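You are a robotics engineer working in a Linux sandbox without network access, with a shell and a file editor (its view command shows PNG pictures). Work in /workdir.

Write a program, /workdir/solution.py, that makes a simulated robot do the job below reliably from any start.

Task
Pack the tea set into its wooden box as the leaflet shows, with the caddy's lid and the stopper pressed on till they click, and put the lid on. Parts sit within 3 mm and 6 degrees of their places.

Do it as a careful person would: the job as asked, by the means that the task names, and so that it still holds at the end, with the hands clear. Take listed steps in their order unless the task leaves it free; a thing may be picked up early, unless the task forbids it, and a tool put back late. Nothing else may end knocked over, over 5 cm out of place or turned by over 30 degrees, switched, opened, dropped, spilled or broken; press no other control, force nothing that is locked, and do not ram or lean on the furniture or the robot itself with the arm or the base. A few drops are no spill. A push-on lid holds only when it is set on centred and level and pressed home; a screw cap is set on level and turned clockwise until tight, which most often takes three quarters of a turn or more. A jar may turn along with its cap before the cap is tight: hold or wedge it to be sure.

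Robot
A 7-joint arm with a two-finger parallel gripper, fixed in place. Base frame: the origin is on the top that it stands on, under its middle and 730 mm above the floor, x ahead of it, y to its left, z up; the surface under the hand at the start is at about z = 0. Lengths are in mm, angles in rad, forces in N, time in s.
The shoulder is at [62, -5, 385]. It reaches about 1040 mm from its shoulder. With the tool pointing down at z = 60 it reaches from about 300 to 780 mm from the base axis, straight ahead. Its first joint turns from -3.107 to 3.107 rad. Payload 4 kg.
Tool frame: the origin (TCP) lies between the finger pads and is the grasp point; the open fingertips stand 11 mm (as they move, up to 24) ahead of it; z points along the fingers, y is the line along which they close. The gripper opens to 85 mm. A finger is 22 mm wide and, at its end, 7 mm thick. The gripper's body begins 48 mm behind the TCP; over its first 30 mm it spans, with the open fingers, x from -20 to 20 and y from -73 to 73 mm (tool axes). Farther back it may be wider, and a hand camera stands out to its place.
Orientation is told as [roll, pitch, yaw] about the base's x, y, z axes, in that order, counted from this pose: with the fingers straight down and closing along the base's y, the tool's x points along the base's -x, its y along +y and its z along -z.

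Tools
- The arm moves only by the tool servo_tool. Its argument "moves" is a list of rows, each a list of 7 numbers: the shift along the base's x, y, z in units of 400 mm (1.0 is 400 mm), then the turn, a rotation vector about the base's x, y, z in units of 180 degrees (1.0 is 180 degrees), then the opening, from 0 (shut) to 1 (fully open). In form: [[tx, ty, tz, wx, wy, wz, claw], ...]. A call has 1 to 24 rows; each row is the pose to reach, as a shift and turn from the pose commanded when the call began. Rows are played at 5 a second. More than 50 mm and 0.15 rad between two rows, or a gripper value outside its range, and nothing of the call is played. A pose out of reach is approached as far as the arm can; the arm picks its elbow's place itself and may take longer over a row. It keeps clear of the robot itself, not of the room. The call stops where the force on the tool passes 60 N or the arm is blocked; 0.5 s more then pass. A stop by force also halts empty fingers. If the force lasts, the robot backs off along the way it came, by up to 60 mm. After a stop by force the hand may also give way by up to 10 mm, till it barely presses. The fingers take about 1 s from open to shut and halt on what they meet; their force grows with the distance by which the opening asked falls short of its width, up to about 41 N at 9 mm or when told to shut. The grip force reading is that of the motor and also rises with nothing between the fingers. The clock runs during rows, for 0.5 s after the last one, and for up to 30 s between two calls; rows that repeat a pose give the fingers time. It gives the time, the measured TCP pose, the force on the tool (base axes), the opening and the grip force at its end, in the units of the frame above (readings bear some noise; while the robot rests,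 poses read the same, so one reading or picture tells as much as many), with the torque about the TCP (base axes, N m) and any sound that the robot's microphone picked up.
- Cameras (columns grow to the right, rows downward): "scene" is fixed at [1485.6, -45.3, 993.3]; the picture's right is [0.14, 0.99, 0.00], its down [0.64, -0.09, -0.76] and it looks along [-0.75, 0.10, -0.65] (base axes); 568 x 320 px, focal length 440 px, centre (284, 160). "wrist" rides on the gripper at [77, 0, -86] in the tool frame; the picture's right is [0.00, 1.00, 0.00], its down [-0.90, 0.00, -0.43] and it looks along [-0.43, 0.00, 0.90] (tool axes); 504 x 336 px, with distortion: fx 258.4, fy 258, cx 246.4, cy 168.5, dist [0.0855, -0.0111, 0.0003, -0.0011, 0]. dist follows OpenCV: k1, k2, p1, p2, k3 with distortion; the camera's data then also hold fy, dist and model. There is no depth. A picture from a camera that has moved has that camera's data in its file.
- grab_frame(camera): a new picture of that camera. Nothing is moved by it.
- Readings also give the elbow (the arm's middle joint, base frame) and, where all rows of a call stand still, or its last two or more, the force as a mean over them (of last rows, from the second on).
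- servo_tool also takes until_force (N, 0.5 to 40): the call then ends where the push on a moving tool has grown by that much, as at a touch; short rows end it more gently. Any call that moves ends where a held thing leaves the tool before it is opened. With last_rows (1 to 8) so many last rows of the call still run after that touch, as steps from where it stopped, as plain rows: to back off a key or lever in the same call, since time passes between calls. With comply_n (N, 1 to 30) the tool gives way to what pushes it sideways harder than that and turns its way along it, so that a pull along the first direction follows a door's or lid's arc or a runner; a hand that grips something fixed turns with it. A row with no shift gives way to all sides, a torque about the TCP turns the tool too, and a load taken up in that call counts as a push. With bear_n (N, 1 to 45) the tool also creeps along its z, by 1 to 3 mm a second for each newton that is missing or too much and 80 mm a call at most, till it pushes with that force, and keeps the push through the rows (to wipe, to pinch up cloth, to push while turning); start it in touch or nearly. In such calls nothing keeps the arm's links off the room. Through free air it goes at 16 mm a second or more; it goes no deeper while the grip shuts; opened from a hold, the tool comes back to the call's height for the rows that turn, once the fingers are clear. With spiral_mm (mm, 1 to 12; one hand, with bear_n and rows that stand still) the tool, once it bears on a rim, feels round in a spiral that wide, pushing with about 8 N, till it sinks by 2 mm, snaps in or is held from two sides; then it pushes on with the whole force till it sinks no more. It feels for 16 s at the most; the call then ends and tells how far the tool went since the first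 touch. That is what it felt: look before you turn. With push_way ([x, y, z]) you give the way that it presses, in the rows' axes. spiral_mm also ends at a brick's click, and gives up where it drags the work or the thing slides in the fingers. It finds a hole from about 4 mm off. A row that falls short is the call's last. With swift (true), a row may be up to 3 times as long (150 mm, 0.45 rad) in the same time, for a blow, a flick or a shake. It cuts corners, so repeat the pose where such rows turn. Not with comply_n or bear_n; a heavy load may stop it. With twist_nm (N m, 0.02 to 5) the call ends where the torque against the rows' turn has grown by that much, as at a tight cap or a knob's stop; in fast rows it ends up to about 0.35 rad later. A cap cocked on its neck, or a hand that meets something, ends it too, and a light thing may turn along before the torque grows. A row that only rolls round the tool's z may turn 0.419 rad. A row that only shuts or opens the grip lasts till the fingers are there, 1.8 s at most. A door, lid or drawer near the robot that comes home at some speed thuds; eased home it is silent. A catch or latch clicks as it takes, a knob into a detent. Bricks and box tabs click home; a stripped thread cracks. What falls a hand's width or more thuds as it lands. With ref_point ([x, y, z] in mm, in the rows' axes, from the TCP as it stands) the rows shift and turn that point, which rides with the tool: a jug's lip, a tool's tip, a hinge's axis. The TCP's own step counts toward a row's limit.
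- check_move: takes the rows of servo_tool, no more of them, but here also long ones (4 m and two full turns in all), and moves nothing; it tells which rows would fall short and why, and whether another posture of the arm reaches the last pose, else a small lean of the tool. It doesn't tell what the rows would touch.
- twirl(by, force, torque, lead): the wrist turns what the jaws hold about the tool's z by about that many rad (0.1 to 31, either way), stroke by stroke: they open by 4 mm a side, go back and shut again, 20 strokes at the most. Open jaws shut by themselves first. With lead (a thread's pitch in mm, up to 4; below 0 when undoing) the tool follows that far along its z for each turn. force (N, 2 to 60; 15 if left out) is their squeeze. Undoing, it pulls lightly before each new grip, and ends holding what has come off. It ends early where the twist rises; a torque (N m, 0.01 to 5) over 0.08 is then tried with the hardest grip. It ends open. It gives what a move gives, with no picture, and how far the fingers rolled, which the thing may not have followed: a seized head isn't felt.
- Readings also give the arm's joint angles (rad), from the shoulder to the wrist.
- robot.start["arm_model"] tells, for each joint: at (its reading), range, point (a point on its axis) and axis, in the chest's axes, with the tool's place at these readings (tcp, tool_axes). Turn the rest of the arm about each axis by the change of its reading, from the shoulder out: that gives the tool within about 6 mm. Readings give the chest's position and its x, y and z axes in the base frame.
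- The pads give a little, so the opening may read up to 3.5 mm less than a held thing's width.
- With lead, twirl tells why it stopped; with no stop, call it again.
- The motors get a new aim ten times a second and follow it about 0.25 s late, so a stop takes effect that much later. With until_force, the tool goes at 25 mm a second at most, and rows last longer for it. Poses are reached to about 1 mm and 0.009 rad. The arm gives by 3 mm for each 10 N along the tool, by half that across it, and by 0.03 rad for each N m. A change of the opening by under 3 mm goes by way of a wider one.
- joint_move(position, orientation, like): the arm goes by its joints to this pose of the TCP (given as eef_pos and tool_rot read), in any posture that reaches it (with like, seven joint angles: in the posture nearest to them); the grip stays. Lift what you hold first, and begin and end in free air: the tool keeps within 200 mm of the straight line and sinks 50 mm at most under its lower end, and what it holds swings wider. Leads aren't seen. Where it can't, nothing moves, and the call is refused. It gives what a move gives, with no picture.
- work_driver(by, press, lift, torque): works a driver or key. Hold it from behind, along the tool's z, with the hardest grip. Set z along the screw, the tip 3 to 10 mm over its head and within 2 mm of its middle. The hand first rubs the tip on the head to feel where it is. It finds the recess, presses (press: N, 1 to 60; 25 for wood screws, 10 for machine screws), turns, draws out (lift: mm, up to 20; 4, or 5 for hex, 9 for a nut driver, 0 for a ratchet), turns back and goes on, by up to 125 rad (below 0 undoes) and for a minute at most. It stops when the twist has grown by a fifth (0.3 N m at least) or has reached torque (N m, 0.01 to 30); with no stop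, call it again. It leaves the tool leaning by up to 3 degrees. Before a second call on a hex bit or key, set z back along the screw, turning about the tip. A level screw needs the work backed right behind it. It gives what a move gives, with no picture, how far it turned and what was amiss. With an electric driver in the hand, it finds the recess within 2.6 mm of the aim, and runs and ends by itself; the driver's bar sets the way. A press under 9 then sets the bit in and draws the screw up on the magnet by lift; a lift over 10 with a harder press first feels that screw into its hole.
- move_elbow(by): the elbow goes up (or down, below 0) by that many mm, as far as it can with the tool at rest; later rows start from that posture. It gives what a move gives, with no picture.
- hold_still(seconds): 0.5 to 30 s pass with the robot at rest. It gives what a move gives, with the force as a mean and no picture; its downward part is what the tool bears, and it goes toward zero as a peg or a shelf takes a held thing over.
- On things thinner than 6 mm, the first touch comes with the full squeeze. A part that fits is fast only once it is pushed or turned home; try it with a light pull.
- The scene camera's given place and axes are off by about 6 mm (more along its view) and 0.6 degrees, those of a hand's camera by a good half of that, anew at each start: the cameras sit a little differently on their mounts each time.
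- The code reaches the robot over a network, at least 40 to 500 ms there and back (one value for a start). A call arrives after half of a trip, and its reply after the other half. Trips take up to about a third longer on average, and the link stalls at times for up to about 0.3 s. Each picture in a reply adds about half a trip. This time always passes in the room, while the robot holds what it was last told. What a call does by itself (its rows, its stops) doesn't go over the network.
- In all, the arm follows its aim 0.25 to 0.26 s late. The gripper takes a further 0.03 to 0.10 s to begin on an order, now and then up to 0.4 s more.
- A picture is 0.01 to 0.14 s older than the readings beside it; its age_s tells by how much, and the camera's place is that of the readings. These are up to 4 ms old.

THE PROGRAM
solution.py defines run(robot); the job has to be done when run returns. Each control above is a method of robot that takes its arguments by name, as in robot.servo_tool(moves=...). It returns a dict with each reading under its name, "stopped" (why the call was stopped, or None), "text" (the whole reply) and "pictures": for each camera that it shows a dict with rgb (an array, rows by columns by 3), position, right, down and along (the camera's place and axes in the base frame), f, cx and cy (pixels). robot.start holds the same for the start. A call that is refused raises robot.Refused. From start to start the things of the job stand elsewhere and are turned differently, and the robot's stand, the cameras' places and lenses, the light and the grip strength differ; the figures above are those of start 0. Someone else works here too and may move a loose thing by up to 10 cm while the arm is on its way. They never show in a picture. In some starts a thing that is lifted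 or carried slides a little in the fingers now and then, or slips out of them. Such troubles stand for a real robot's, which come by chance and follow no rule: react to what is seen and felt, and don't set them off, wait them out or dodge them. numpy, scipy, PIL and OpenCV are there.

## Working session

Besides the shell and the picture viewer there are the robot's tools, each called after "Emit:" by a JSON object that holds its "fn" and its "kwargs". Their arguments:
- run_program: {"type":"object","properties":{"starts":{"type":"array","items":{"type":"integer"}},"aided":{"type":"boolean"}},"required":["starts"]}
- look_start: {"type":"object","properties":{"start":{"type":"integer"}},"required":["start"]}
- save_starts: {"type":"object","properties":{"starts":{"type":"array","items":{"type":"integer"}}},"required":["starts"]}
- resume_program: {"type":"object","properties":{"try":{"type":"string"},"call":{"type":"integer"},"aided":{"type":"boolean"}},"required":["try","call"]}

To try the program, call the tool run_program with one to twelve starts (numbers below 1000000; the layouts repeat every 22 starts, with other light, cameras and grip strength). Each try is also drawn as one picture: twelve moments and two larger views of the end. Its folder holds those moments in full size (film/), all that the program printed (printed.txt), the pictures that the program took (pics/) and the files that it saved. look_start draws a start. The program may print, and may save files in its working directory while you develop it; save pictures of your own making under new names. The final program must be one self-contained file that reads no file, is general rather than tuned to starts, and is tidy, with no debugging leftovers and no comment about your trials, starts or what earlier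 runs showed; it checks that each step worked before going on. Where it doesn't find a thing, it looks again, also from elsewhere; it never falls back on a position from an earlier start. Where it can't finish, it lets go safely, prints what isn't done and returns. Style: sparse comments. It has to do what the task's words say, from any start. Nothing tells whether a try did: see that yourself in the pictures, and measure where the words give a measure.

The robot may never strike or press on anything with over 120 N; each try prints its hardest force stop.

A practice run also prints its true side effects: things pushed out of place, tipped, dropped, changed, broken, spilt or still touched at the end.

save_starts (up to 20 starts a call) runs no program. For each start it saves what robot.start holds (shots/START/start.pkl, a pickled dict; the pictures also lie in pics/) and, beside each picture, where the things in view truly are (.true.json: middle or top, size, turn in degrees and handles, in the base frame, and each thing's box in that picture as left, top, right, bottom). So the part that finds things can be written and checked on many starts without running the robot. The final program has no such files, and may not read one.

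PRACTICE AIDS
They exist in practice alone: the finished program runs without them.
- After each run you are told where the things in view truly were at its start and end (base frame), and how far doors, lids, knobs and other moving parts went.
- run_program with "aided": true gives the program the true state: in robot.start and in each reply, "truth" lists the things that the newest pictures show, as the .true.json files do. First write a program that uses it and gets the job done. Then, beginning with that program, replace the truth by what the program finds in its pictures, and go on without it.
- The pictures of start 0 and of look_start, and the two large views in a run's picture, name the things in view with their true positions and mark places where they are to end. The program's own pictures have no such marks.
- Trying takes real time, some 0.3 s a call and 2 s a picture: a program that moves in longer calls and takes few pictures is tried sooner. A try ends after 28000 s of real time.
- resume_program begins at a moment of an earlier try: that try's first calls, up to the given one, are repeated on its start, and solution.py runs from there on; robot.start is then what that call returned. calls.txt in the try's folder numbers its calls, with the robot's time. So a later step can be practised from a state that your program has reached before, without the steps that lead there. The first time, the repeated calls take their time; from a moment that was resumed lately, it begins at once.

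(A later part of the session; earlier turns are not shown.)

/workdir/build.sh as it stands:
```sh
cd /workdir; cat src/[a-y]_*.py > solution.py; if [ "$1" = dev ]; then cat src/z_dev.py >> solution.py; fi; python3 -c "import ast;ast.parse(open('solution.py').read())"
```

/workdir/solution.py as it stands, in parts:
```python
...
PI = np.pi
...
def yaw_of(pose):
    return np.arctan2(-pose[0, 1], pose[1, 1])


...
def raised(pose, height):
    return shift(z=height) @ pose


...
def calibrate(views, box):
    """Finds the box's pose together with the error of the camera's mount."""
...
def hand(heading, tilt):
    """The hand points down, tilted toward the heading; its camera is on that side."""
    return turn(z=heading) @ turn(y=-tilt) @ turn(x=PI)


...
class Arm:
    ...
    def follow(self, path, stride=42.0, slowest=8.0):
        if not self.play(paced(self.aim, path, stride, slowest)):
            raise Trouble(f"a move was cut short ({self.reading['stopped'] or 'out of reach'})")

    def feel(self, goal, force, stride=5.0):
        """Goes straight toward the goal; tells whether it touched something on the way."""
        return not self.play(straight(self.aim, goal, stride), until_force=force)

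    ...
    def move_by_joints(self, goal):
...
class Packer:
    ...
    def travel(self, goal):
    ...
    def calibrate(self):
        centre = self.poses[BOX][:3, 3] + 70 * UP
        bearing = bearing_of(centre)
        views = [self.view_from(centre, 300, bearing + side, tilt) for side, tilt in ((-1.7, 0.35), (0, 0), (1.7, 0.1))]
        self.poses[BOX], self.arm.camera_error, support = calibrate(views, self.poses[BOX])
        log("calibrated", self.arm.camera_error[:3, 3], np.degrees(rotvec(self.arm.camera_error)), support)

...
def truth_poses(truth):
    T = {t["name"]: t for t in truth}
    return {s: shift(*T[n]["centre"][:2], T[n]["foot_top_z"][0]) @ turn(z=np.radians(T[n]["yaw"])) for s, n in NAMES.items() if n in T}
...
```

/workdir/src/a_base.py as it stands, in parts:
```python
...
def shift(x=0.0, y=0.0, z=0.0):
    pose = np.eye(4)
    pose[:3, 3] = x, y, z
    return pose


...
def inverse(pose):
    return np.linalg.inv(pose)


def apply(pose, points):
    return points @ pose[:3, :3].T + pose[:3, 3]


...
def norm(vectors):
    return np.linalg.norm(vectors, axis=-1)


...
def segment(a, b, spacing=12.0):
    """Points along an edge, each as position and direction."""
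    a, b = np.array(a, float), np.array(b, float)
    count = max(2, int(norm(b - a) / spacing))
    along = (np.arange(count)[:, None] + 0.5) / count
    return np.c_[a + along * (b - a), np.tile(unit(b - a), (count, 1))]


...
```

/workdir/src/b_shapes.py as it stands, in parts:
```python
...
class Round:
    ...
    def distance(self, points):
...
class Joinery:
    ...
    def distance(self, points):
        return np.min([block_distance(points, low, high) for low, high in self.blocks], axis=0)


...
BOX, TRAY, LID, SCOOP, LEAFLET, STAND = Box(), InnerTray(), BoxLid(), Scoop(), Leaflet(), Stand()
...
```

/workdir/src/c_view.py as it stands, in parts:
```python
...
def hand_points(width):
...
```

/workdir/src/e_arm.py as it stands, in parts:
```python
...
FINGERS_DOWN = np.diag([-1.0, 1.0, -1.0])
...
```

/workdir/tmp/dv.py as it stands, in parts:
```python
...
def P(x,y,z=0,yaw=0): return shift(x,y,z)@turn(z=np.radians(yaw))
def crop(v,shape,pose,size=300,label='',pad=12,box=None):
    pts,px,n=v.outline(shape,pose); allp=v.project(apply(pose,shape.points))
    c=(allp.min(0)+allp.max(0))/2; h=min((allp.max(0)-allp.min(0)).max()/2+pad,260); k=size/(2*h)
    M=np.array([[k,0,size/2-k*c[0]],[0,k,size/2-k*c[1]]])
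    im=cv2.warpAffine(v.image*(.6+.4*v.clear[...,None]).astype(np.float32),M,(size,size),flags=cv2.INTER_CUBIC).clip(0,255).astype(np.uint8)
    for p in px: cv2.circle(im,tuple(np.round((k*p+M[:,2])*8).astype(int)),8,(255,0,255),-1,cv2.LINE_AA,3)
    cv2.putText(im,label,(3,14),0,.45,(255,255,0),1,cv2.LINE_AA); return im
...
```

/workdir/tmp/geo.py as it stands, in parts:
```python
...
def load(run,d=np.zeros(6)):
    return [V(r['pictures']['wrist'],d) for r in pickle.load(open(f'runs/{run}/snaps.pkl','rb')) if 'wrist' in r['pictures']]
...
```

```bash
cd /workdir && cat src/f_plan.py src/g_pack.py src/z_dev.py
```

```text
# ---------------------------------------------------------------- grips and routes

class Hold:
    """Where the pads take a part: on a band of heights, no lower than floor, off its axis by offset."""

    def __init__(self, width, band, floor, tilts, liked, offset=0.0, gap=7.0):
        self.width, self.band, self.floor, self.offset, self.gap = width, band, floor, offset, gap
        self.tilts, self.liked = np.radians(tilts), np.radians(liked)


HOLDS = {
    BOWL: Hold(4.0, (46, 62), 42, range(0, 36, 5), 10, offset=48.5),
    CADDY: Hold(52.0, (20, 31), 21, range(0, 36, 5), 15),
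    CADDY_LID: Hold(53.0, (0, 10), 1.5, range(0, 36, 5), 10),
    NAPKIN: Hold(30.0, (20, 45), 26, range(15, 41, 5), 25),
    GOURD: Hold(32.0, (44, 52), 37, range(20, 46, 5), 30),
    STOPPER: Hold(19.0, (8, 20), 8.5, range(15, 46, 5), 25),
    TUBE: Hold(42.0, (20, 58), 36, range(20, 46, 5), 30),
    WHISK: Hold(18.0, (60, 85), 63, range(15, 41, 5), 25),
    INCENSE: Hold(40.0, (0, 12.5), 4, range(0, 36, 5), 10),
    TRAY: Hold(11.5, (3, 25), 7, range(0, 21, 5), 5),
    SCOOP: Hold(8.0, (0, 3), -4, range(0, 21, 5), 5),
    LID: Hold(27.6, (13, 29), 14.5, range(0, 21, 5), 0),
}
TURNING_TILTS = np.radians([-125, -120, -115, -35, -30, -25, 55, 60, 65, 145, 150, 155])


def grip_for(part, tilt, leans, final):
    """The hand's pose on the part, as deep as the floor allows at each lean that the part will have."""
    hold = HOLDS[part]
    middle = np.mean(hold.band)
    side, depth = (grid.ravel() for grid in np.meshgrid(np.arange(-8, 8.1, 0.5), np.arange(1, 30, 0.5)))
    allowed = np.ones(len(side), bool)
    limits = [(0, middle - hold.floor)] if final else []
    for quarter in np.round(np.array(leans) / (PI / 2)).astype(int):
        if part.spins:
            limits.append((quarter, (middle, part.radius, part.height - middle)[quarter] - 1.5))
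    for quarter, room in limits:
        slant = min(wrap(tilt + quarter * PI / 2), wrap(tilt - quarter * PI / 2), key=abs)
        allowed &= depth * np.cos(slant) + side * np.sin(slant) + 11 * abs(np.sin(slant)) <= room
        allowed &= np.radians(-36) < slant < np.radians(66)
    if not allowed.any():
        return None
    along = np.linspace(*hold.band, 12)[:, None] - middle
    inside = np.minimum(11 - np.abs(side + along * np.sin(tilt)), depth + along * np.cos(tilt))
    worth = np.clip(inside, 0, 3).mean(0) + 0.002 * depth - 0.01 * np.abs(side)
    best = np.argmax(np.where(allowed, worth, -9))
    return shift(z=middle) @ hand(0, tilt) @ shift(-side[best], 0, depth[best] - tip_ahead(hold.width))


def level_spin(pose):
    """The same pose of a round part, spun about its axis so that its y axis is level."""
    axis = pose[:3, 2]
    result = turn(z=np.arctan2(axis[1], axis[0])) @ turn(y=lean_of(pose))
    result[:3, 3] = pose[:3, 3]
    return result


class Scene:
    """Where the things stand, and how much room they leave."""

    def __init__(self):
        self.poses = {STAND: np.eye(4)}

    def clearance(self, points, without=(), enough=30.0):
        """The distance from the points to the nearest thing, the table and the trays' floors aside."""
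        least = enough
        for shape, pose in self.poses.items():
            if shape not in without:
                local = apply(inverse(pose), points)
                local = local[block_distance(local, shape.points.min(0), shape.points.max(0)) < least]
                if isinstance(shape, RedTray):
                    local = local[(np.abs(local[:, :2]) > np.array(shape.half) - 20).any(1)]
                    local[:, 2] = np.maximum(local[:, 2], 13.9)
                if len(local):
                    least = min(least, shape.distance(local).min())
        return least

    def ground(self, point):
        """The height of what a loose thing stands on there."""
        for tray in (UTENSIL_TRAY, LID_TRAY):
            if tray in self.poses and (np.abs(apply(inverse(self.poses[tray]), point)[:2]) < tray.half).all():
                return RED_TRAY_FLOOR
        return 0.0

    def merit(self, pose, points, without, enough):
        """How well the hand can come straight down to this pose: its room in mm, less a little for awkwardness."""
        reach = reach_margin(pose)
        if reach < 2:
            return -50.0 + reach
        placed = apply(pose, points)
        if placed[:, 2].min() < 0.5 or placed[points[:, 2] < -70, 2].min() < 20:
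            return -50.0
        room = enough
        for height in (0, 12, 30, 55, 90):
            room = min(room, self.clearance(placed + height * UP, without, enough))
            if room < -3:
                break
        joints = postures(pose)[0]
        return room - max(0, 30 - reach) / 15 - 4 * max(0, 0.5 - wrist_room(joints)) - 0.2 * abs(joints[6] + joints[4])

    def choose_grip(self, part, goal, final=True, shunned=()):
        """The best (merit, hand at the part, hand at the goal) for taking the part to the goal."""
        hold, source = HOLDS[part], self.poses[part]
        leans = [lean_of(source), lean_of(goal)]
        turning = max(leans) > 0.7
        taking, leaving = hand_points(hold.width + 2 * hold.gap), hand_points(hold.width + 5)
        round_the_clock = np.radians(np.arange(0, 360, 10))
        best = (-99.0, None, None)

        def best_spin(pose, grip, spins, points, enough, avoid=()):
            if part.spins and 0.7 < lean_of(pose) < PI - 0.7:
                pose, spins = level_spin(pose), (0, PI)
            hands = [pose @ turn(z=spin) @ grip for spin in spins]
            merits = [self.merit(h, points, (part,), enough) - 8 * sum(norm(rotvec(h[:3, :3] @ a[:3, :3].T)) < 0.4 for a in avoid)
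                      if h[2, 2] < -0.3 else -50 for h in hands]
            return max(merits), hands[int(np.argmax(merits))]

        for tilt in TURNING_TILTS if turning else hold.tilts:
            grip = grip_for(part, tilt, leans, final)
            if grip is None:
                continue
            if part.spins:
                choices = [(shift(y=side * hold.offset) @ grip, round_the_clock)
                           for side in ((-1, 1) if hold.offset else (1,))]
            else:
                choices = [(turn(z=spin) @ grip, (0,)) for spin in (round_the_clock[::9] if part is LID else (0, PI))]
            for grip, spins in choices:
                here, start = best_spin(source, grip, spins, taking, 12.0, shunned)
                if here - 2 < best[0]:
                    continue
                there, end = best_spin(goal, grip, spins, leaving, 8.0)
                merit = min(here - 2, there) + 0.1 * (here + there) - (0 if turning else 6 * abs(tilt - hold.liked))
                if merit > best[0]:
                    best = (merit, start, end)
        return best

    def room_along(self, path, points, without):
        return min(self.clearance(apply(pose, points), without) for pose in path)

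    def way_up(self, pose, height, points, without):
        """A path up to the height: straight if it can, else out from under what overhangs."""
        ways = []
        asides = [(0, 0)] + [(far * np.cos(a), far * np.sin(a)) for far in (40, 80) for a in np.arange(8) * PI / 4]
        for aside in asides:
            low = raised(pose, min(22.0, height - pose[2, 3]))
            out = shift(*aside) @ low
            top = raised(out, height - out[2, 3])
            path = straight(pose, low) + straight(low, out) + straight(out, top)
            path = [within_reach(p, min(6.0, reach_margin(pose))) for p in path]
            ways.append((self.room_along(path[2:], points, without), path))
            if ways[-1][0] >= min(12.0, self.clearance(apply(pose, points), without)) - 1:
                return path
        return max(ways, key=lambda way: way[0] - 0.5 * len(way[1]))[1]

    def routes(self, start, end, joints, points, without):
        """Paths over everything from start to end, the likelier sense of turning first."""
        twist = joints[0] + joints[4] + joints[6] + joints[2] * np.cos(joints[1])
        begin = twist + wrap(heading_of(start) - twist)
        bearing = bearing_of(wrist_of(end))
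        spin = bearing + wrap(heading_of(end) - bearing) - begin
        lowest = min(start[2, 3], end[2, 3])
        for spin in (spin, spin - 2 * PI * np.sign(spin)):
            for height in np.arange(lowest, 520, 35):
                if abs(spin) > 5.5:
                    break
                tops = [within_reach(raised(p, max(0, height - p[2, 3])), min(6.0, reach_margin(p))) for p in (start, end)]
                if self.room_along(swing(*tops, spin), points, without) < 22:
                    continue
                up, down = (self.way_up(p, top[2, 3], points, without) for p, top in zip((start, end), tops))
                across = swing(up[-1], down[-1], spin)
                if self.room_along(across, points, without) >= 22:
                    yield up + across + down[-2::-1] + [end]
                    break


# ---------------------------------------------------------------- the job

class Step:
    """A part, the thing it goes on, its place there, and how deep it sinks in."""

    def __init__(self, part, base, place, sinks, press=0.0):
        self.part, self.base, self.place, self.sinks, self.press = part, base, shift(*place), sinks, press


def well(part):
    return Step(part, BOX, (*Box.WELLS[part.name][:2], Box.FLOOR), Box.LINING - Box.FLOOR)


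STEPS = [well(BOWL), Step(CADDY, BOWL, (0, 0, 11), 4), Step(CADDY_LID, CADDY, (0, 0, 31), 11, press=20),
         well(NAPKIN), well(GOURD), Step(STOPPER, GOURD, (0, 0, 56), 7, press=20),
         well(TUBE), Step(WHISK, TUBE, (0, 0, 3), 55), Step(TRAY, BOX, (0, 0, Box.LEDGE), Box.RIM - Box.LEDGE),
         Step(SCOOP, TRAY, (0, InnerTray.RESTS, InnerTray.NOTCH), 5),
         Step(INCENSE, TRAY, (0, InnerTray.RING, InnerTray.FLOOR), 3),
         Step(LID, BOX, (0, 0, Box.RIM - BoxLid.PLUG), BoxLid.PLUG)]
STANDING = (3, 3, 0.3, 1e-3, 1e-3, 0.05)


def log(*words):
    pass


class Packer:
    def __init__(self, robot):
        self.arm = Arm(robot)
        self.scene = Scene()
        self.poses = self.scene.poses
        self.held = None
        self.in_hand = None

    def travel(self, goal):
        points, without = hand_points(max(self.arm.width, self.arm.opening)), ()
        if self.held:
            points, without = np.vstack([points, apply(self.in_hand, self.held.points)]), (self.held,)
        joints = self.arm.reading["joint angles"]
        for path in self.scene.routes(self.arm.aim, goal, joints, points, without):
            if self.arm.can_follow(path):
                return self.arm.follow(path)
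            log("route refused")
        height = 400.0
        self.arm.follow(self.scene.way_up(self.arm.aim, max(height, self.arm.aim[2, 3]), points, without))
        down = self.scene.way_up(goal, max(height, goal[2, 3]), points, without)
        log("by joints")
        if not self.arm.move_by_joints(down[-1]):
            raise Trouble("no way to get there")
        self.arm.follow(down[::-1] + [goal])

    def view_from(self, target, distance, heading, tilt):
        pose = hand(heading, tilt)
        camera = pose @ MOUNT
        pose[:3, 3] = target - distance * camera[:3, 2] - camera[:3, 3]
        self.travel(within_reach(pose, 15))
        return self.arm.look()

    def calibrate(self):
        centre = self.poses[BOX][:3, 3] + 70 * UP
        bearing = bearing_of(centre)
        views = [self.view_from(centre, 300, bearing + side, tilt) for side, tilt in ((-1.7, 0.35), (0, 0), (1.7, 0.1))]
        self.poses[BOX], self.arm.camera_error, support = calibrate(views, self.poses[BOX])
        log("calibrated", self.arm.camera_error[:3, 3], np.degrees(rotvec(self.arm.camera_error)), support)

    def see_in_hand(self, view):
        part = self.held
        pose, support = fit([view], part, view.tool @ self.in_hand, (3, 1, 2, 0.01, 0.05, 0.01), view.tool)
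        new = inverse(view.tool) @ pose
        log("in hand", part.name, step_between(self.in_hand, new) * (1, 1, 1, 57.3, 57.3, 57.3), round(support, 2))
        self.keep(view, part, pose, "hand")
        return new

    def keep(self, *what):
        pass

    def pick(self, part, goal):
        arm, hold = self.arm, HOLDS[part]
        merit, start, end = self.scene.choose_grip(part, goal)
        log("grip", part.name, merit, start[:3, 3], np.degrees([heading_of(start), heading_of(end), np.arccos(-start[2, 2])]))
        grip = inverse(self.poses[part]) @ start
        arm.opening = hold.width + 2 * hold.gap
        self.travel(within_reach(raised(start, 75)))
        views = [arm.look()]
        self.poses[part], support = fit(views, part, self.poses[part], STANDING, reaches=(8, 5, 3.5, 2.5, 1.5))
        self.keep(views[0], part, self.poses[part], "hover")
        log("seen", self.poses[part][:3, 3], support)
        start = self.poses[part] @ grip
        arm.follow([raised(start, 28)])
        arm.settle(raised(start, 28), 1.0)
        views.append(arm.look())
        self.poses[part], support = fit(views, part, self.poses[part], STANDING)
        log("seen", self.poses[part][:3, 3], support)
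        start = self.poses[part] @ grip
        if arm.feel(start, 4):
            raise Trouble("touched on the way down")
        arm.settle(start, 0.8, tries=2)
        arm.set_opening(0)
        log("shut", arm.width, arm.reading["finger_force"], arm.force)
        view = arm.look()
        self.held, self.in_hand = part, inverse(view.tool) @ self.poses[part]
        self.in_hand = self.see_in_hand(view)
        arm.follow([raised(arm.aim, 20)], slowest=4)
        self.see_in_hand(arm.look())
        return end

    def place(self, step, end):
        arm, part = self.arm, step.part
        goal = self.poses[step.base] @ step.place

        def hand_at(goal):
            if part.spins:
                goal = goal @ turn(z=wrap(heading_of(end) - heading_of(goal @ inverse(self.in_hand))))
            return goal @ inverse(self.in_hand)

        self.travel(raised(hand_at(goal), max(Box.RIM + 25 - goal[2, 3], 40)))
        view = arm.look()
        self.see_in_hand(view)
        above = raised(hand_at(goal), step.sinks + 3)
        if arm.feel(raised(above, 5), 5, 12):
            raise Trouble("touched in the box")
        self.in_hand = self.see_in_hand(arm.look())
        for attempt in range(5):
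            target = hand_at(goal)
            arm.settle(raised(target, step.sinks + 2.5), 0.4, 0.005)
            touched = arm.feel(raised(target, -4), 4, 2)
            log("touch", touched, step_between(target, arm.pose) * (1, 1, 1, 57.3, 57.3, 57.3), arm.force, arm.reading["moment"], arm.clicked)
            if arm.pose[2, 3] - target[2, 3] < 0.55 * step.sinks + 1:
                break
        if step.press:
            for depth in range(5):
                arm.play([raised(arm.aim, -2.5)] * 2)
                log("press", step_between(target, arm.pose)[:3], arm.force, arm.clicked, arm.reading["text"].splitlines()[-1])
                if arm.clicked or arm.force[2] > 40:
                    break
            arm.clicked = False
            arm.play([arm.pose] * 2)
        self.see_in_hand(arm.look())
        arm.set_opening(HOLDS[part].width + 6)
        self.held = None
        self.poses[part] = goal
        arm.follow([raised(arm.aim, 45)], slowest=4)
        view = arm.look()
        pose, support = fit([view], part, goal, (3, 3, 1, 0.01, 0.01, 0.05))
        self.keep(view, part, pose, "placed")
        log("placed", step_between(goal, pose) * (1, 1, 1, 57.3, 57.3, 57.3), support)
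        self.poses[part] = pose

    def run(self):
        self.calibrate()
        for step in STEPS:
            self.place(step, self.pick(step.part, self.poses[step.base] @ step.place))


import pickle, traceback
np.set_printoptions(precision=2, suppress=True, linewidth=200)
NAMES = {BOX: "wooden tea set box", CADDY: "black lacquer caddy", NAPKIN: "blue and white napkin tube", TRAY: "pale inner tray",
         GOURD: "green sweets gourd", TUBE: "brown whisk tube", BOWL: "travel tea bowl", WHISK: "small bamboo whisk", SCOOP: "bamboo tea scoop",
         LID: "wooden box lid", INCENSE: "yellow incense case", CADDY_LID: "black caddy lid", STOPPER: "straw stopper",
         UTENSIL_TRAY: "red utensil tray", LEAFLET: "tea set leaflet", LID_TRAY: "red lid tray"}
KEPT = []
def truth_poses(truth):
    T = {t["name"]: t for t in truth}
    return {s: shift(*T[n]["centre"][:2], T[n]["foot_top_z"][0]) @ turn(z=np.radians(T[n]["yaw"])) for s, n in NAMES.items() if n in T}
def keep(self, view, part, pose, tag):
    KEPT.append(dict(pic=view.picture, width=view.width, error=self.arm.camera_error, part=part.name, pose=pose, tag=tag))
Packer.keep = keep
_init = View.__init__
def init(self, picture, *a):
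    _init(self, picture, *a); self.picture = picture
View.__init__ = init
def run(robot):
    global log
    p = Packer(robot)
    def log(*w): print(f"[{p.arm.reading['time_s']:.0f}]", *[round(float(x), 2) if isinstance(x, float) else x for x in w])
    p.poses.update(truth_poses(robot.start["truth"]))
    try:
        p.arm.move_by_joints(shift(520, 0, 380) @ hand(0, 0.2))
        p.poses.update(truth_poses(robot.grab_frame(camera="wrist")["truth"]))
        p.run()
    except Exception:
        traceback.print_exc(file=__import__("sys").stdout); print(p.arm.reading["text"])
    pickle.dump(KEPT, open("kept.pkl", "wb"))
```

```bash
cd /workdir && sh build.sh dev && cat tmp/dv.py && python3 -c "
import json
d=json.load(open('shots/2/pics/000_scene.true.json')) if __import__('os').path.exists('shots/2/pics/000_scene.true.json') else None
print(json.dumps(d)[:3000])
"; ls shots/2 shots/2/pics
```

```text
import sys,glob,pickle,json,os
exec(''.join(open(f).read() for f in sorted(glob.glob('/workdir/src/[a-y]_*.py'))))
np.set_printoptions(precision=2,suppress=True,linewidth=160)
def P(x,y,z=0,yaw=0): return shift(x,y,z)@turn(z=np.radians(yaw))
def crop(v,shape,pose,size=300,label='',pad=12,box=None):
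    pts,px,n=v.outline(shape,pose); allp=v.project(apply(pose,shape.points))
    c=(allp.min(0)+allp.max(0))/2; h=min((allp.max(0)-allp.min(0)).max()/2+pad,260); k=size/(2*h)
    M=np.array([[k,0,size/2-k*c[0]],[0,k,size/2-k*c[1]]])
    im=cv2.warpAffine(v.image*(.6+.4*v.clear[...,None]).astype(np.float32),M,(size,size),flags=cv2.INTER_CUBIC).clip(0,255).astype(np.uint8)
    for p in px: cv2.circle(im,tuple(np.round((k*p+M[:,2])*8).astype(int)),8,(255,0,255),-1,cv2.LINE_AA,3)
    cv2.putText(im,label,(3,14),0,.45,(255,255,0),1,cv2.LINE_AA); return im
def tile(ims,cols,f='/workdir/tmp/m.png'):
    ims=list(ims)
    while len(ims)%cols: ims.append(ims[0]*0)
    cv2.imwrite(f,np.vstack([np.hstack(ims[i:i+cols]) for i in range(0,len(ims),cols)])[...,::-1])
def desc(p): return f"{p[:3,3]} yaw {np.degrees(yaw_of(p)):.2f} axis {np.degrees(p[:2,2])}"
{"time_s": 0.0, "things": [{"name": "wooden tea set box", "centre": [350.0, 149.0, 67.0], "size": [240.0, 170.0, 134.0], "yaw": 138.0, "tilt": 0, "foot_top_z": [0.0, 134.0], "box": [219, 98, 300, 183]}, {"name": "black lacquer caddy", "centre": [475.0, 232.0, 21.0], "size": [52.0, 52.0, 42.0], "yaw": -83.0, "tilt": 0, "foot_top_z": [0.0, 42.0], "box": [284, 162, 300, 179]}, {"name": "blue and white napkin tube", "centre": [880.0, -22.0, 26.0], "size": [30.0, 30.0, 52.0], "yaw": 62.0, "tilt": 0, "foot_top_z": [0.0, 52.0], "box": [222, 284, 235, 302]}, {"name": "pale inner tray", "centre": [266.0, 505.0, 17.0], "size": [222.0, 152.0, 25.0], "yaw": 132.0, "tilt": 0, "foot_top_z": [4.0, 29.0], "box": [318, 99, 383, 149]}, {"name": "green sweets gourd", "centre": [530.0, 289.0, 32.0], "size": [45.0, 45.0, 63.0], "yaw": 38.0, "tilt": 0, "foot_top_z": [0.0, 63.0], "box": [305, 169, 319, 189]}, {"name": "brown whisk tube", "centre": [714.0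, 93.0, 33.0], "size": [42.0, 42.0, 58.0], "yaw": 44.0, "tilt": 0, "foot_top_z": [4.0, 62.0], "box": [254, 221, 269, 244]}, {"name": "travel tea bowl", "centre": [663.0, -87.0, 35.0], "size": [102.0, 99.0, 62.0], "yaw": 171.0, "tilt": 0, "foot_top_z": [4.0, 66.0], "box": [180, 208, 216, 242]}, {"name": "small bamboo whisk", "centre": [658.0, 64.0, 47.0], "size": [33.0, 33.0, 85.0], "yaw": -18.0, "tilt": 0, "foot_top_z": [4.0, 89.0], "box": [244, 205, 256, 229]}, {"name": "bamboo tea scoop", "centre": [539.0, -91.0, 17.0], "size": [163.0, 10.0, 9.0], "yaw": 135.0, "tilt": 0, "foot_top_z": [12.0, 21.0], "box": [178, 183, 214, 218]}, {"name": "wooden box lid", "centre": [125.0, 380.0, 21.0], "size": [240.0, 170.0, 33.0], "yaw": 132.0, "tilt": 0, "foot_top_z": [4.0, 37.0], "box": [282, 83, 344, 129]}, {"name": "yellow incense case", "centre": [604.0, 13.0, 13.0], "size": [40.0, 40.0, 17.0], "yaw": -48.0, "tilt": 0, "foot_top_z": [4.0, 21.0], "box": [225, 206, 238, 218]}, {"name": "black caddy lid", "centre": [537.0, -16.0, 14.0], "size": [53.0, 53.0, 20.0], "yaw": -53.0, "tilt": 0, "foot_top_z": [4.0, 25.0], "box": [212, 189, 228, 205]}, {"name": "straw stopper", "centre": [450.0, -21.0, 17.0], "size": [19.0, 19.0, 25.0], "yaw": -171.0, "tilt": 0, "foot_top_z": [4.0, 29.0], "box": [213, 173, 219, 180]}, {"name": "red utensil tray", "centre": [631.0, 2.0, 7.0], "size": [280.0, 340.0, 14.0], "yaw": 135.0, "tilt": 0, "foot_top_z": [0.0, 14.0], "box": [157, 170, 299, 283]}]}
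shots/2:
pics
start.pkl

shots/2/pics:
000_scene.json
000_scene.png
000_scene.true.json
000_wrist.json
000_wrist.png
000_wrist.true.json
```

Emit:
{"fn": "run_program", "kwargs": {"starts": [2], "aided": true}}

```text
start 2: the program ran to its end; ended at 90 s after 68 calls; force stops 0; side effects: cb box is still touched; picture: runs/009_start2/film.png
truly, at the start (base frame, mm): wooden tea set box middle [350.0, 149.0, 67.0], turned 138.0 degrees; black lacquer caddy middle [475.0, 232.0, 21.0], turned -83.0 degrees; blue and white napkin tube middle [880.0, -22.0, 26.0], turned 62.0 degrees; pale inner tray middle [266.0, 505.0, 17.0], turned 132.0 degrees; green sweets gourd middle [530.0, 289.0, 32.0], turned 38.0 degrees; brown whisk tube middle [714.0, 93.0, 33.0], turned 44.0 degrees; travel tea bowl middle [663.0, -87.0, 35.0], turned 171.0 degrees; small bamboo whisk middle [658.0, 64.0, 47.0], turned -18.0 degrees; bamboo tea scoop middle [539.0, -91.0, 17.0], turned 135.0 degrees; wooden box lid middle [125.0, 380.0, 21.0], turned 132.0 degrees; yellow incense case middle [604.0, 13.0, 13.0], turned -48.0 degrees; black caddy lid middle [537.0, -16.0, 14.0], turned -53.0 degrees; straw stopper middle [450.0, -21.0, 17.0], turned -171.0 degrees; red utensil tray middle [631.0, 2.0, 7.0], turned 135.0 degrees
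truly, at the end (base frame, mm): wooden tea set box middle [350.0, 149.0, 67.0], turned 138.0 degrees; black lacquer caddy middle [475.0, 232.0, 21.0], turned -83.0 degrees; blue and white napkin tube middle [880.0, -22.0, 26.0], turned 62.0 degrees; pale inner tray middle [266.0, 505.0, 17.0], turned 132.0 degrees; green sweets gourd middle [530.0, 289.0, 32.0], turned 38.0 degrees; brown whisk tube middle [714.0, 93.0, 33.0], turned 44.0 degrees; travel tea bowl middle [388.0, 117.0, 43.0], turned -166.0 degrees; small bamboo whisk middle [658.0, 64.0, 47.0], turned -18.0 degrees; bamboo tea scoop middle [539.0, -91.0, 17.0], turned 135.0 degrees; wooden box lid middle [125.0, 380.0, 21.0], turned 132.0 degrees; yellow incense case middle [604.0, 13.0, 13.0], turned -48.0 degrees; black caddy lid middle [537.0, -16.0, 14.0], turned -53.0 degrees; straw stopper middle [450.0, -21.0, 17.0], turned -171.0 degrees; red utensil tray middle [631.0, 2.0, 7.0], turned 135.0 degrees; red lid tray middle [191.0, 438.0, 7.0], turned 132.0 degrees
[20] calibrated [-2.11 -0.84  2.38] [-0.44 -0.04  0.15] 1.0
[20] grip bowl 9.99 [664.26 -38.47  71.96] [ 1.   28.32 10.  ]
[32] seen [663.6  -87.04   4.18] 0.8
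[33] seen [663.71 -86.91   4.51] 0.77
[38] shut 4.1 20.4 [-0.03 -0.07  0.3 ]
[38] in hand bowl [ 0.19 -0.01  0.2  -0.01 -0.96  0.01] 0.26
[40] in hand bowl [-1.38 -0.59 -0.36 -0.31 -2.2  -0.08] 0.34
[45] in hand bowl [-0.76 -0.61  0.01 -0.34 -1.03 -0.08] 0.28
[51] in hand bowl [-0.8  -0.29  0.33 -0.1  -0.63 -0.02] 0.31
[57] touch True [ 0.21 -0.65  7.09 -0.39 -0.06 -0.3 ] [ 0.4 -0.1 -0.2] [-0.09, -0.03, -0.06] False
[62] touch True [-0.19  0.75  6.89 -0.01 -0.18  0.33] [-0.8 -0.2 -2.4] [0.07, 0.01, 0.01] False
[67] touch True [ 0.01  0.05  6.89  0.13  0.29 -0.06] [-0.9  0.1 -0.4] [0.02, 0.04, -0.01] False
[72] touch True [ 0.01 -1.05  7.79 -0.1   0.23  0.35] [ 1.2  1.  -0.9] [0.03, 0.02, -0.02] False
[77] touch True [-0.29 -0.05  7.19 -0.04  0.13  0.06] [ 0.3 -0.7 -1.3] [0.05, 0.07, 0.02] False
[77] in hand bowl [-0.43 -0.12  0.34 -0.05 -1.54 -0.02] 0.31
[80] placed [-1.56 -1.61  0.18  0.04 -0.09  0.  ] 0.42
[80] grip caddy 3.91 [479.42 234.25  43.43] [27.   -1.68 10.  ]
[86] seen [475.74 232.24  -0.04] 0.71
[89] seen [475.47 232.29  -0.15] 0.78
Traceback (most recent call last):
  File "solution.py", line 1025, in run
    p.run()
    ~~~~~^^
  File "solution.py", line 997, in run
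    self.place(step, self.pick(step.part, self.poses[step.base] @ step.place))
                     ~~~~~~~~~^^^^^^^^^^^^^^^^^^^^^^^^^^^^^^^^^^^^^^^^^^^^^^^
  File "solution.py", line 941, in pick
    raise Trouble("touched on the way down")
<run_path>.Trouble: touched on the way down
time_s: 90.4
eef_pos: [479.1, 234.2, 60.8]
tool_rot: [0.0, 0.173, -2.668]
contact_force: [-0.7, 0.5, 1.5]
moment: [-0.08, 0.03, 0.0]
gripper_width: 66.1
finger_force: 0.1
joint angles: [0.609, 0.857, 0.141, 1.936, -0.496, 0.204, 0.426]
elbow: [324.2, 179.4, 659.7]
joints allow a turn about the tool's z of: [4.189, -4.189]
chest position: [0.2, -0.0, 384.7]
chest axes: [[1.0, 0.0, 0.0], [0.0, 1.0, 0.0], [0.0, 0.0, 1.0]]
stopped in row 4: the force on the tool changed by as much as was asked; the commanded pose now lies on the row's line, as far along as the tool got
```

View /workdir/runs/009_start2/film.png

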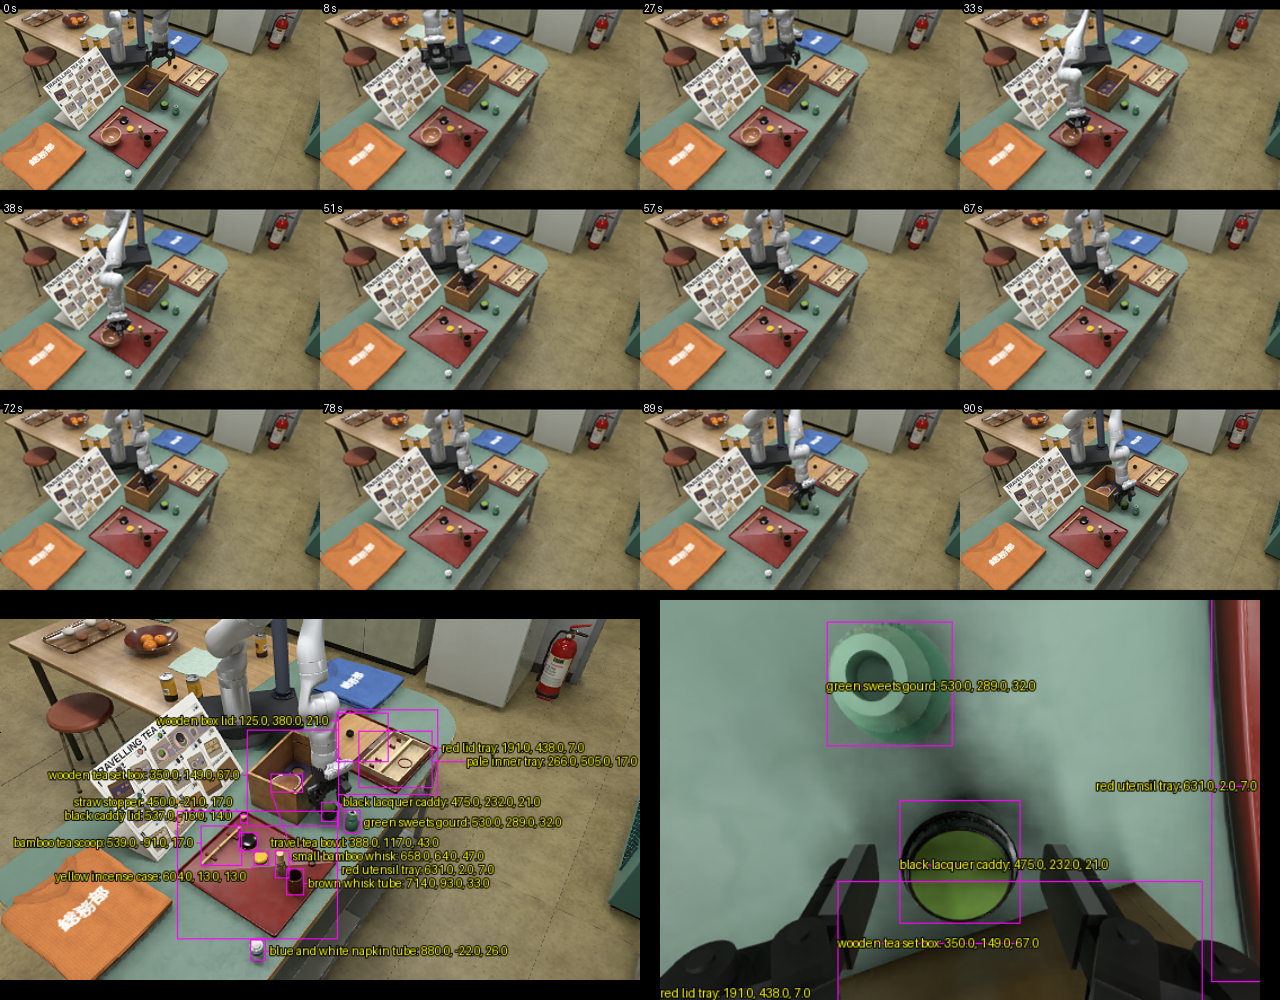

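```bash
cd /workdir && ls runs/009_start2 runs/009_start2/pics runs/009_start2/film; cat runs/009_start2/calls.txt | cut -c1-200 | head -80
```

```text
runs/009_start2:
calls.txt
film
film.png
kept.pkl
pics
printed.txt
solution.py

runs/009_start2/film:
00_0s.png
01_8s.png
02_27s.png
03_33s.png
04_38s.png
05_51s.png
06_57s.png
07_67s.png
08_72s.png
09_78s.png
10_89s.png
11_90s.png

runs/009_start2/pics:
000_scene.json
000_scene.png
000_wrist.json
000_wrist.png
003_wrist.json
003_wrist.png
006_wrist.json
006_wrist.png
010_wrist.json
010_wrist.png
013_wrist.json
013_wrist.png
017_wrist.json
017_wrist.png
020_wrist.json
020_wrist.png
026_wrist.json
026_wrist.png
028_wrist.json
028_wrist.png
032_wrist.json
032_wrist.png
035_wrist.json
035_wrist.png
069_wrist.json
069_wrist.png
073_wrist.json
073_wrist.png
077_wrist.json
077_wrist.png
081_wrist.json
081_wrist.png
1 7.8 s joint_move
2 7.9 s grab_frame
3 8.2 s check_move
4 11.6 s servo_tool
5 11.7 s grab_frame
6 12.0 s check_move
7 16.0 s servo_tool
8 16.1 s grab_frame
9 16.4 s check_move
10 20.4 s servo_tool
11 20.5 s grab_frame
12 26.9 s check_move
13 31.5 s servo_tool
14 31.7 s grab_frame
15 33.1 s servo_tool
16 33.2 s grab_frame
17 35.1 s servo_tool
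18 36.0 s servo_tool
19 36.8 s servo_tool
20 38.4 s servo_tool
21 38.5 s grab_frame
22 40.0 s servo_tool
23 40.1 s grab_frame
24 40.7 s check_move
25 44.7 s servo_tool
26 44.9 s grab_frame
27 51.0 s servo_tool
28 51.1 s grab_frame
29 52.0 s servo_tool
30 52.8 s servo_tool
31 53.6 s servo_tool
32 54.4 s servo_tool
33 55.4 s servo_tool
34 56.6 s servo_tool
35 57.4 s servo_tool
36 58.2 s servo_tool
37 59.1 s servo_tool
38 59.9 s servo_tool
39 60.7 s servo_tool
40 61.8 s servo_tool
41 62.6 s servo_tool
42 63.5 s servo_tool
43 64.3 s servo_tool
44 65.1 s servo_tool
45 65.9 s servo_tool
46 67.1 s servo_tool
47 67.9 s servo_tool
48 68.7 s servo_tool
49 69.5 s servo_tool
50 70.5 s servo_tool
51 71.3 s servo_tool
52 72.4 s servo_tool
53 73.3 s servo_tool
54 74.1 s servo_tool
55 74.9 s servo_tool
56 75.7 s servo_tool
57 76.9 s servo_tool
58 77.0 s grab_frame
59 78.5 s servo_tool
60 80.1 s servo_tool
61 80.2 s grab_frame
62 83.7 s check_move
63 86.3 s servo_tool
64 86.4 s grab_frame
65 87.9 s servo_tool
66 88.7 s servo_tool
67 88.8 s grab_frame
68 90.4 s servo_tool
```

```bash
cd /workdir && cat > tmp/a1.py <<'E'
exec(open('/workdir/tmp/dv.py').read())
pose=shift(479.1,234.2,60.8); pose[:3,:3]=Rotation.from_euler('xyz',[0,0.173,-2.668]).as_matrix()@FINGERS_DOWN
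box=P(350,149,0,138)
pts=hand_points(66); d=BOX.distance(apply(inverse(box)@pose,pts)); i=np.argsort(d)[:6]; print(d[i],pts[i])
# rim points in tool frame
rim=apply(inverse(pose)@box,segment((-120,-85,134),(120,-85,134),10)[:,:3]); print(rim[norm(rim[:,:2])<90])
E
python3 tmp/a1.py; python3 -c "
import json
d=json.load(open('/workdir/runs/009_start2/pics/073_wrist.json'));print(d.keys())"; python3 -c "
from PIL import Image
a=Image.open('/workdir/runs/009_start2/film/11_90s.png');print(a.size)
a.crop((220,40,400,220)).resize((900,900),Image.LANCZOS).save('/workdir/tmp/m.png')"
```

```text
[15.53 16.9  17.23 17.46 17.78 18.36] [[-13.5   68.18 -80.8 ]
 [-13.5   65.18 -75.6 ]
 [-13.5   67.26 -68.95]
 [-13.5   64.26 -74.14]
 [-13.5   65.18 -85.99]
 [-20.    43.   -78.5 ]]
[[-23.77  84.78 -78.46]
 [-27.28  75.44 -79.08]
 [-30.79  66.09 -79.69]
 [-34.3   56.75 -80.3 ]
 [-37.81  47.4  -80.92]
 [-41.32  38.06 -81.53]
 [-44.83  28.72 -82.14]
 [-48.33  19.37 -82.76]
 [-51.84  10.03 -83.37]
 [-55.35   0.68 -83.98]
 [-58.86  -8.66 -84.59]
 [-62.37 -18.   -85.21]
 [-65.88 -27.35 -85.82]
 [-69.38 -36.69 -86.43]
 [-72.89 -46.04 -87.05]]
dict_keys(['position', 'right', 'down', 'along', 'f', 'cx', 'cy', 'fy', 'dist', 'model', 'age_s'])
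(640, 400)
```

View /workdir/tmp/m.png

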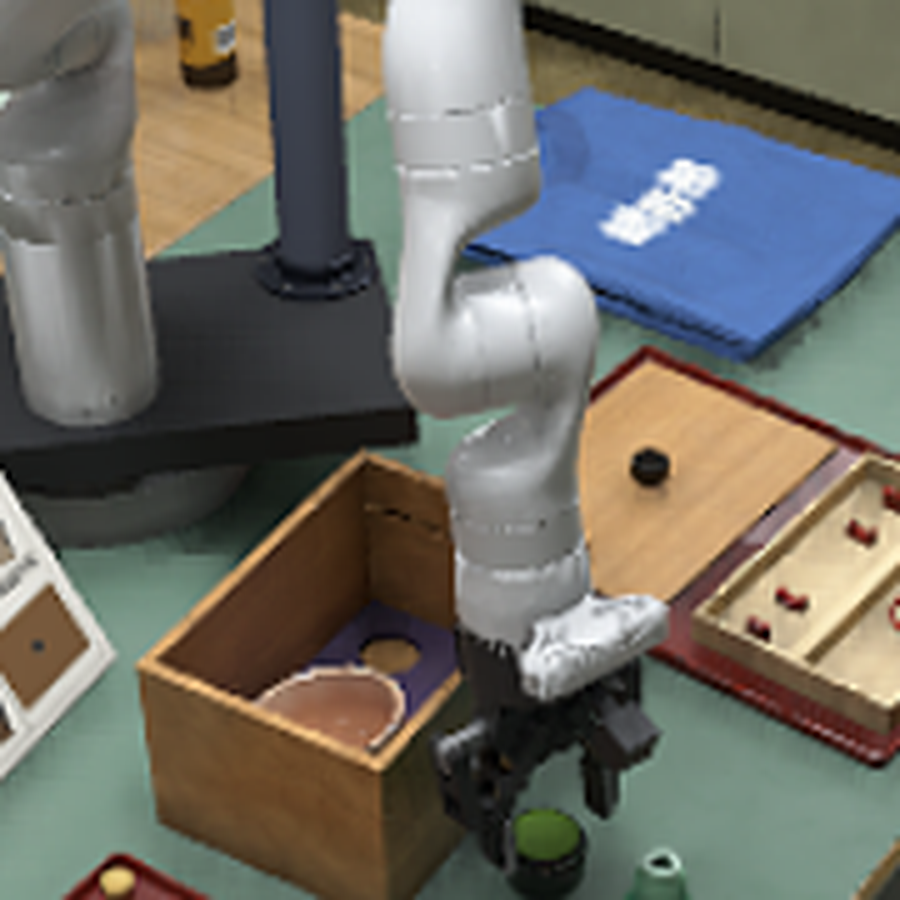

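```bash
cd /workdir && cat > tmp/probe1.py <<'E'

def run(robot):
    global log
    p = Packer(robot); arm=p.arm
    def log(*w): print(f"[{p.arm.reading['time_s']:.0f}]", *[round(float(x), 2) if isinstance(x, float) else x for x in w])
    p.poses.update(truth_poses(robot.start["truth"]))
    p.arm.move_by_joints(shift(520, 0, 380) @ hand(0, 0.2))
    p.poses.update(truth_poses(robot.grab_frame(camera="wrist")["truth"]))
    p.calibrate()
    box=p.poses[BOX]
    for width in (66,15):
      arm.opening=width
      for phi in ((180,157,135,112,90,45,0) if width==66 else (180,135,90)):
        # wall normal (toward the wall) is box +y; tool x at phi from it
        h=yaw_of(box)+PI/2-np.radians(phi)
        def at(d,z): 
            q=hand(h,0); q[:3,3]=apply(box,np.array([75.,-85-d,z])); return q
        pts=hand_points(width)
        first=True
        for z in (100,80,65,55,45,30):
            n=at(0,0)[:3,:3].T@box[:3,1]
            model=(pts[pts[:,2]>z-134]@n).max()
            d0=max(model+28,60)
            if first: p.travel(at(d0+20,z+100)); first=False
            arm.follow([raised(at(d0,0),arm.aim[2,3]),at(d0,z)])
            t=arm.feel(at(model-15,z),2,2.5)
            loc=apply(inverse(box),arm.pose[:3,3])
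            log("probe",width,phi,"zcut",loc[2]-134,"d",-85-loc[1],"model",model,t,arm.force,arm.reading['moment'])
            arm.follow([at(d0,z)])
        arm.follow([raised(arm.aim,150)])
E
sh build.sh dev && cat tmp/probe1.py >> solution.py
```

```text
(no output)
```

Emit:
{"fn": "run_program", "kwargs": {"starts": [2], "aided": true}}

```text
start 2: the program ran to its end; ended at 495 s after 231 calls; force stops 0; side effects: none; picture: runs/010_start2/film.png
truly, at the start (base frame, mm): wooden tea set box middle [350.0, 149.0, 67.0], turned 138.0 degrees; black lacquer caddy middle [475.0, 232.0, 21.0], turned -83.0 degrees; blue and white napkin tube middle [880.0, -22.0, 26.0], turned 62.0 degrees; pale inner tray middle [266.0, 505.0, 17.0], turned 132.0 degrees; green sweets gourd middle [530.0, 289.0, 32.0], turned 38.0 degrees; brown whisk tube middle [714.0, 93.0, 33.0], turned 44.0 degrees; travel tea bowl middle [663.0, -87.0, 35.0], turned 171.0 degrees; small bamboo whisk middle [658.0, 64.0, 47.0], turned -18.0 degrees; bamboo tea scoop middle [539.0, -91.0, 17.0], turned 135.0 degrees; wooden box lid middle [125.0, 380.0, 21.0], turned 132.0 degrees; yellow incense case middle [604.0, 13.0, 13.0], turned -48.0 degrees; black caddy lid middle [537.0, -16.0, 14.0], turned -53.0 degrees; straw stopper middle [450.0, -21.0, 17.0], turned -171.0 degrees; red utensil tray middle [631.0, 2.0, 7.0], turned 135.0 degrees
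truly, at the end (base frame, mm): wooden tea set box middle [342.0, 140.0, 67.0], turned 142.0 degrees; black lacquer caddy middle [475.0, 232.0, 21.0], turned -83.0 degrees; blue and white napkin tube middle [880.0, -22.0, 26.0], turned 62.0 degrees; pale inner tray middle [266.0, 505.0, 17.0], turned 132.0 degrees; green sweets gourd middle [530.0, 289.0, 32.0], turned 38.0 degrees; brown whisk tube middle [714.0, 93.0, 33.0], turned 44.0 degrees; travel tea bowl middle [663.0, -87.0, 35.0], turned 171.0 degrees; small bamboo whisk middle [658.0, 64.0, 47.0], turned -18.0 degrees; bamboo tea scoop middle [539.0, -91.0, 17.0], turned 135.0 degrees; wooden box lid middle [125.0, 380.0, 21.0], turned 132.0 degrees; yellow incense case middle [604.0, 13.0, 13.0], turned -48.0 degrees; black caddy lid middle [537.0, -16.0, 14.0], turned -53.0 degrees; straw stopper middle [450.0, -21.0, 17.0], turned -171.0 degrees; red lid tray middle [191.0, 438.0, 7.0], turned 132.0 degrees; red utensil tray middle [631.0, 2.0, 7.0], turned 135.0 degrees
0.4] [-0.01, 0.04, 0.02]
[272] probe 66 45 zcut -79.74 d 66.65 model 82.02 False [-0.6  0.6 -0.5] [-0.01, 0.0, 0.05]
[279] probe 66 45 zcut -90.04 d 67.1 model 82.02 False [-0.4 -0.2 -0.7] [0.04, 0.01, 0.04]
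[286] probe 66 45 zcut -105.44 d 67.64 model 82.02 False [-0.2 -0.3 -0.2] [0.02, -0.03, 0.01]
[308] probe 66 0 zcut -34.94 d 5.12 model 19.5 False [ 0.3 -0.1  0.3] [0.02, -0.01, -0.03]
[317] probe 66 0 zcut -55.34 d 5.6 model 19.5 False [ 0.   0.1 -0.2] [0.01, 0.03, 0.01]
[325] probe 66 0 zcut -70.44 d 4.89 model 20.0 False [ 0.6 -0.1  0. ] [-0.01, 0.04, 0.03]
[332] probe 66 0 zcut -79.94 d 82.39 model 98.0 False [1.4 0.2 0.6] [0.01, 0.05, 0.01]
[339] probe 66 0 zcut -90.24 d 83.46 model 98.0 False [-0.6 -0.2  0.8] [-0.03, -0.01, -0.04]
[346] probe 66 0 zcut -105.14 d 82.74 model 98.0 False [ 0.1 -0.5 -0.5] [0.0, 0.01, 0.04]
[364] probe 15 180 zcut -35.24 d 4.72 model 19.5 False [ 0.2 -0.4  0.5] [0.0, -0.01, 0.0]
[372] probe 15 180 zcut -55.14 d 4.58 model 19.5 False [-0.5  0.4  0. ] [-0.02, 0.0, -0.02]
[381] probe 15 180 zcut -70.24 d 5.52 model 20.0 False [0.8 0.5 0.2] [-0.03, 0.09, 0.04]
[389] probe 15 180 zcut -80.44 d 5.28 model 20.0 False [ 0.2  0.7 -0.2] [-0.01, 0.03, 0.02]
[394] probe 15 180 zcut -89.34 d 38.48 model 20.0 True [-0.1  0.2  0.2] [0.01, -0.01, 0.0]
[399] probe 15 180 zcut -104.64 d 38.07 model 20.0 True [ 0.6 -1.1  0.5] [0.0, 0.0, 0.02]
[412] probe 15 135 zcut -33.84 d 24.09 model 39.36 False [-0.6  0.5  0.3] [0.0, -0.03, 0.02]
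[418] probe 15 135 zcut -54.04 d 32.4 model 48.07 False [-0.3  0.4 -1.1] [0.0, -0.03, 0.03]
[425] probe 15 135 zcut -69.94 d 40.07 model 54.55 False [-0.2 -0.2 -0.2] [0.02, -0.03, 0.01]
[432] probe 15 135 zcut -79.44 d 39.22 model 54.55 False [-0.4 -0.3  0.4] [-0.01, 0.0, -0.04]
[438] probe 15 135 zcut -89.84 d 38.45 model 54.55 False [-0.2  0.   0.4] [0.0, 0.0, 0.0]
[445] probe 15 135 zcut -104.84 d 38.9 model 54.55 False [-1.1  0.6  0.3] [-0.01, 0.01, 0.02]
[458] probe 15 90 zcut -34.74 d 29.48 model 42.16 True [ 0.1 -0.1 -0.2] [0.03, -0.01, 0.02]
[464] probe 15 90 zcut -52.34 d 39.88 model 54.48 False [0.1 0.1 0. ] [-0.06, 0.0, 0.02]
[471] probe 15 90 zcut -68.74 d 49.27 model 63.65 False [-0.2  0.4  0.4] [-0.02, 0.01, 0.03]
[478] probe 15 90 zcut -78.14 d 49.59 model 63.65 False [ 0.7 -0.6  0. ] [-0.01, 0.01, -0.01]
[485] probe 15 90 zcut -88.14 d 49.25 model 63.65 False [-0.2  0.7  0.9] [-0.03, -0.01, -0.01]
[491] probe 15 90 zcut -103.54 d 49.07 model 63.65 False [ 1.1 -0.5  0.3] [0.04, -0.02, -0.01]
```

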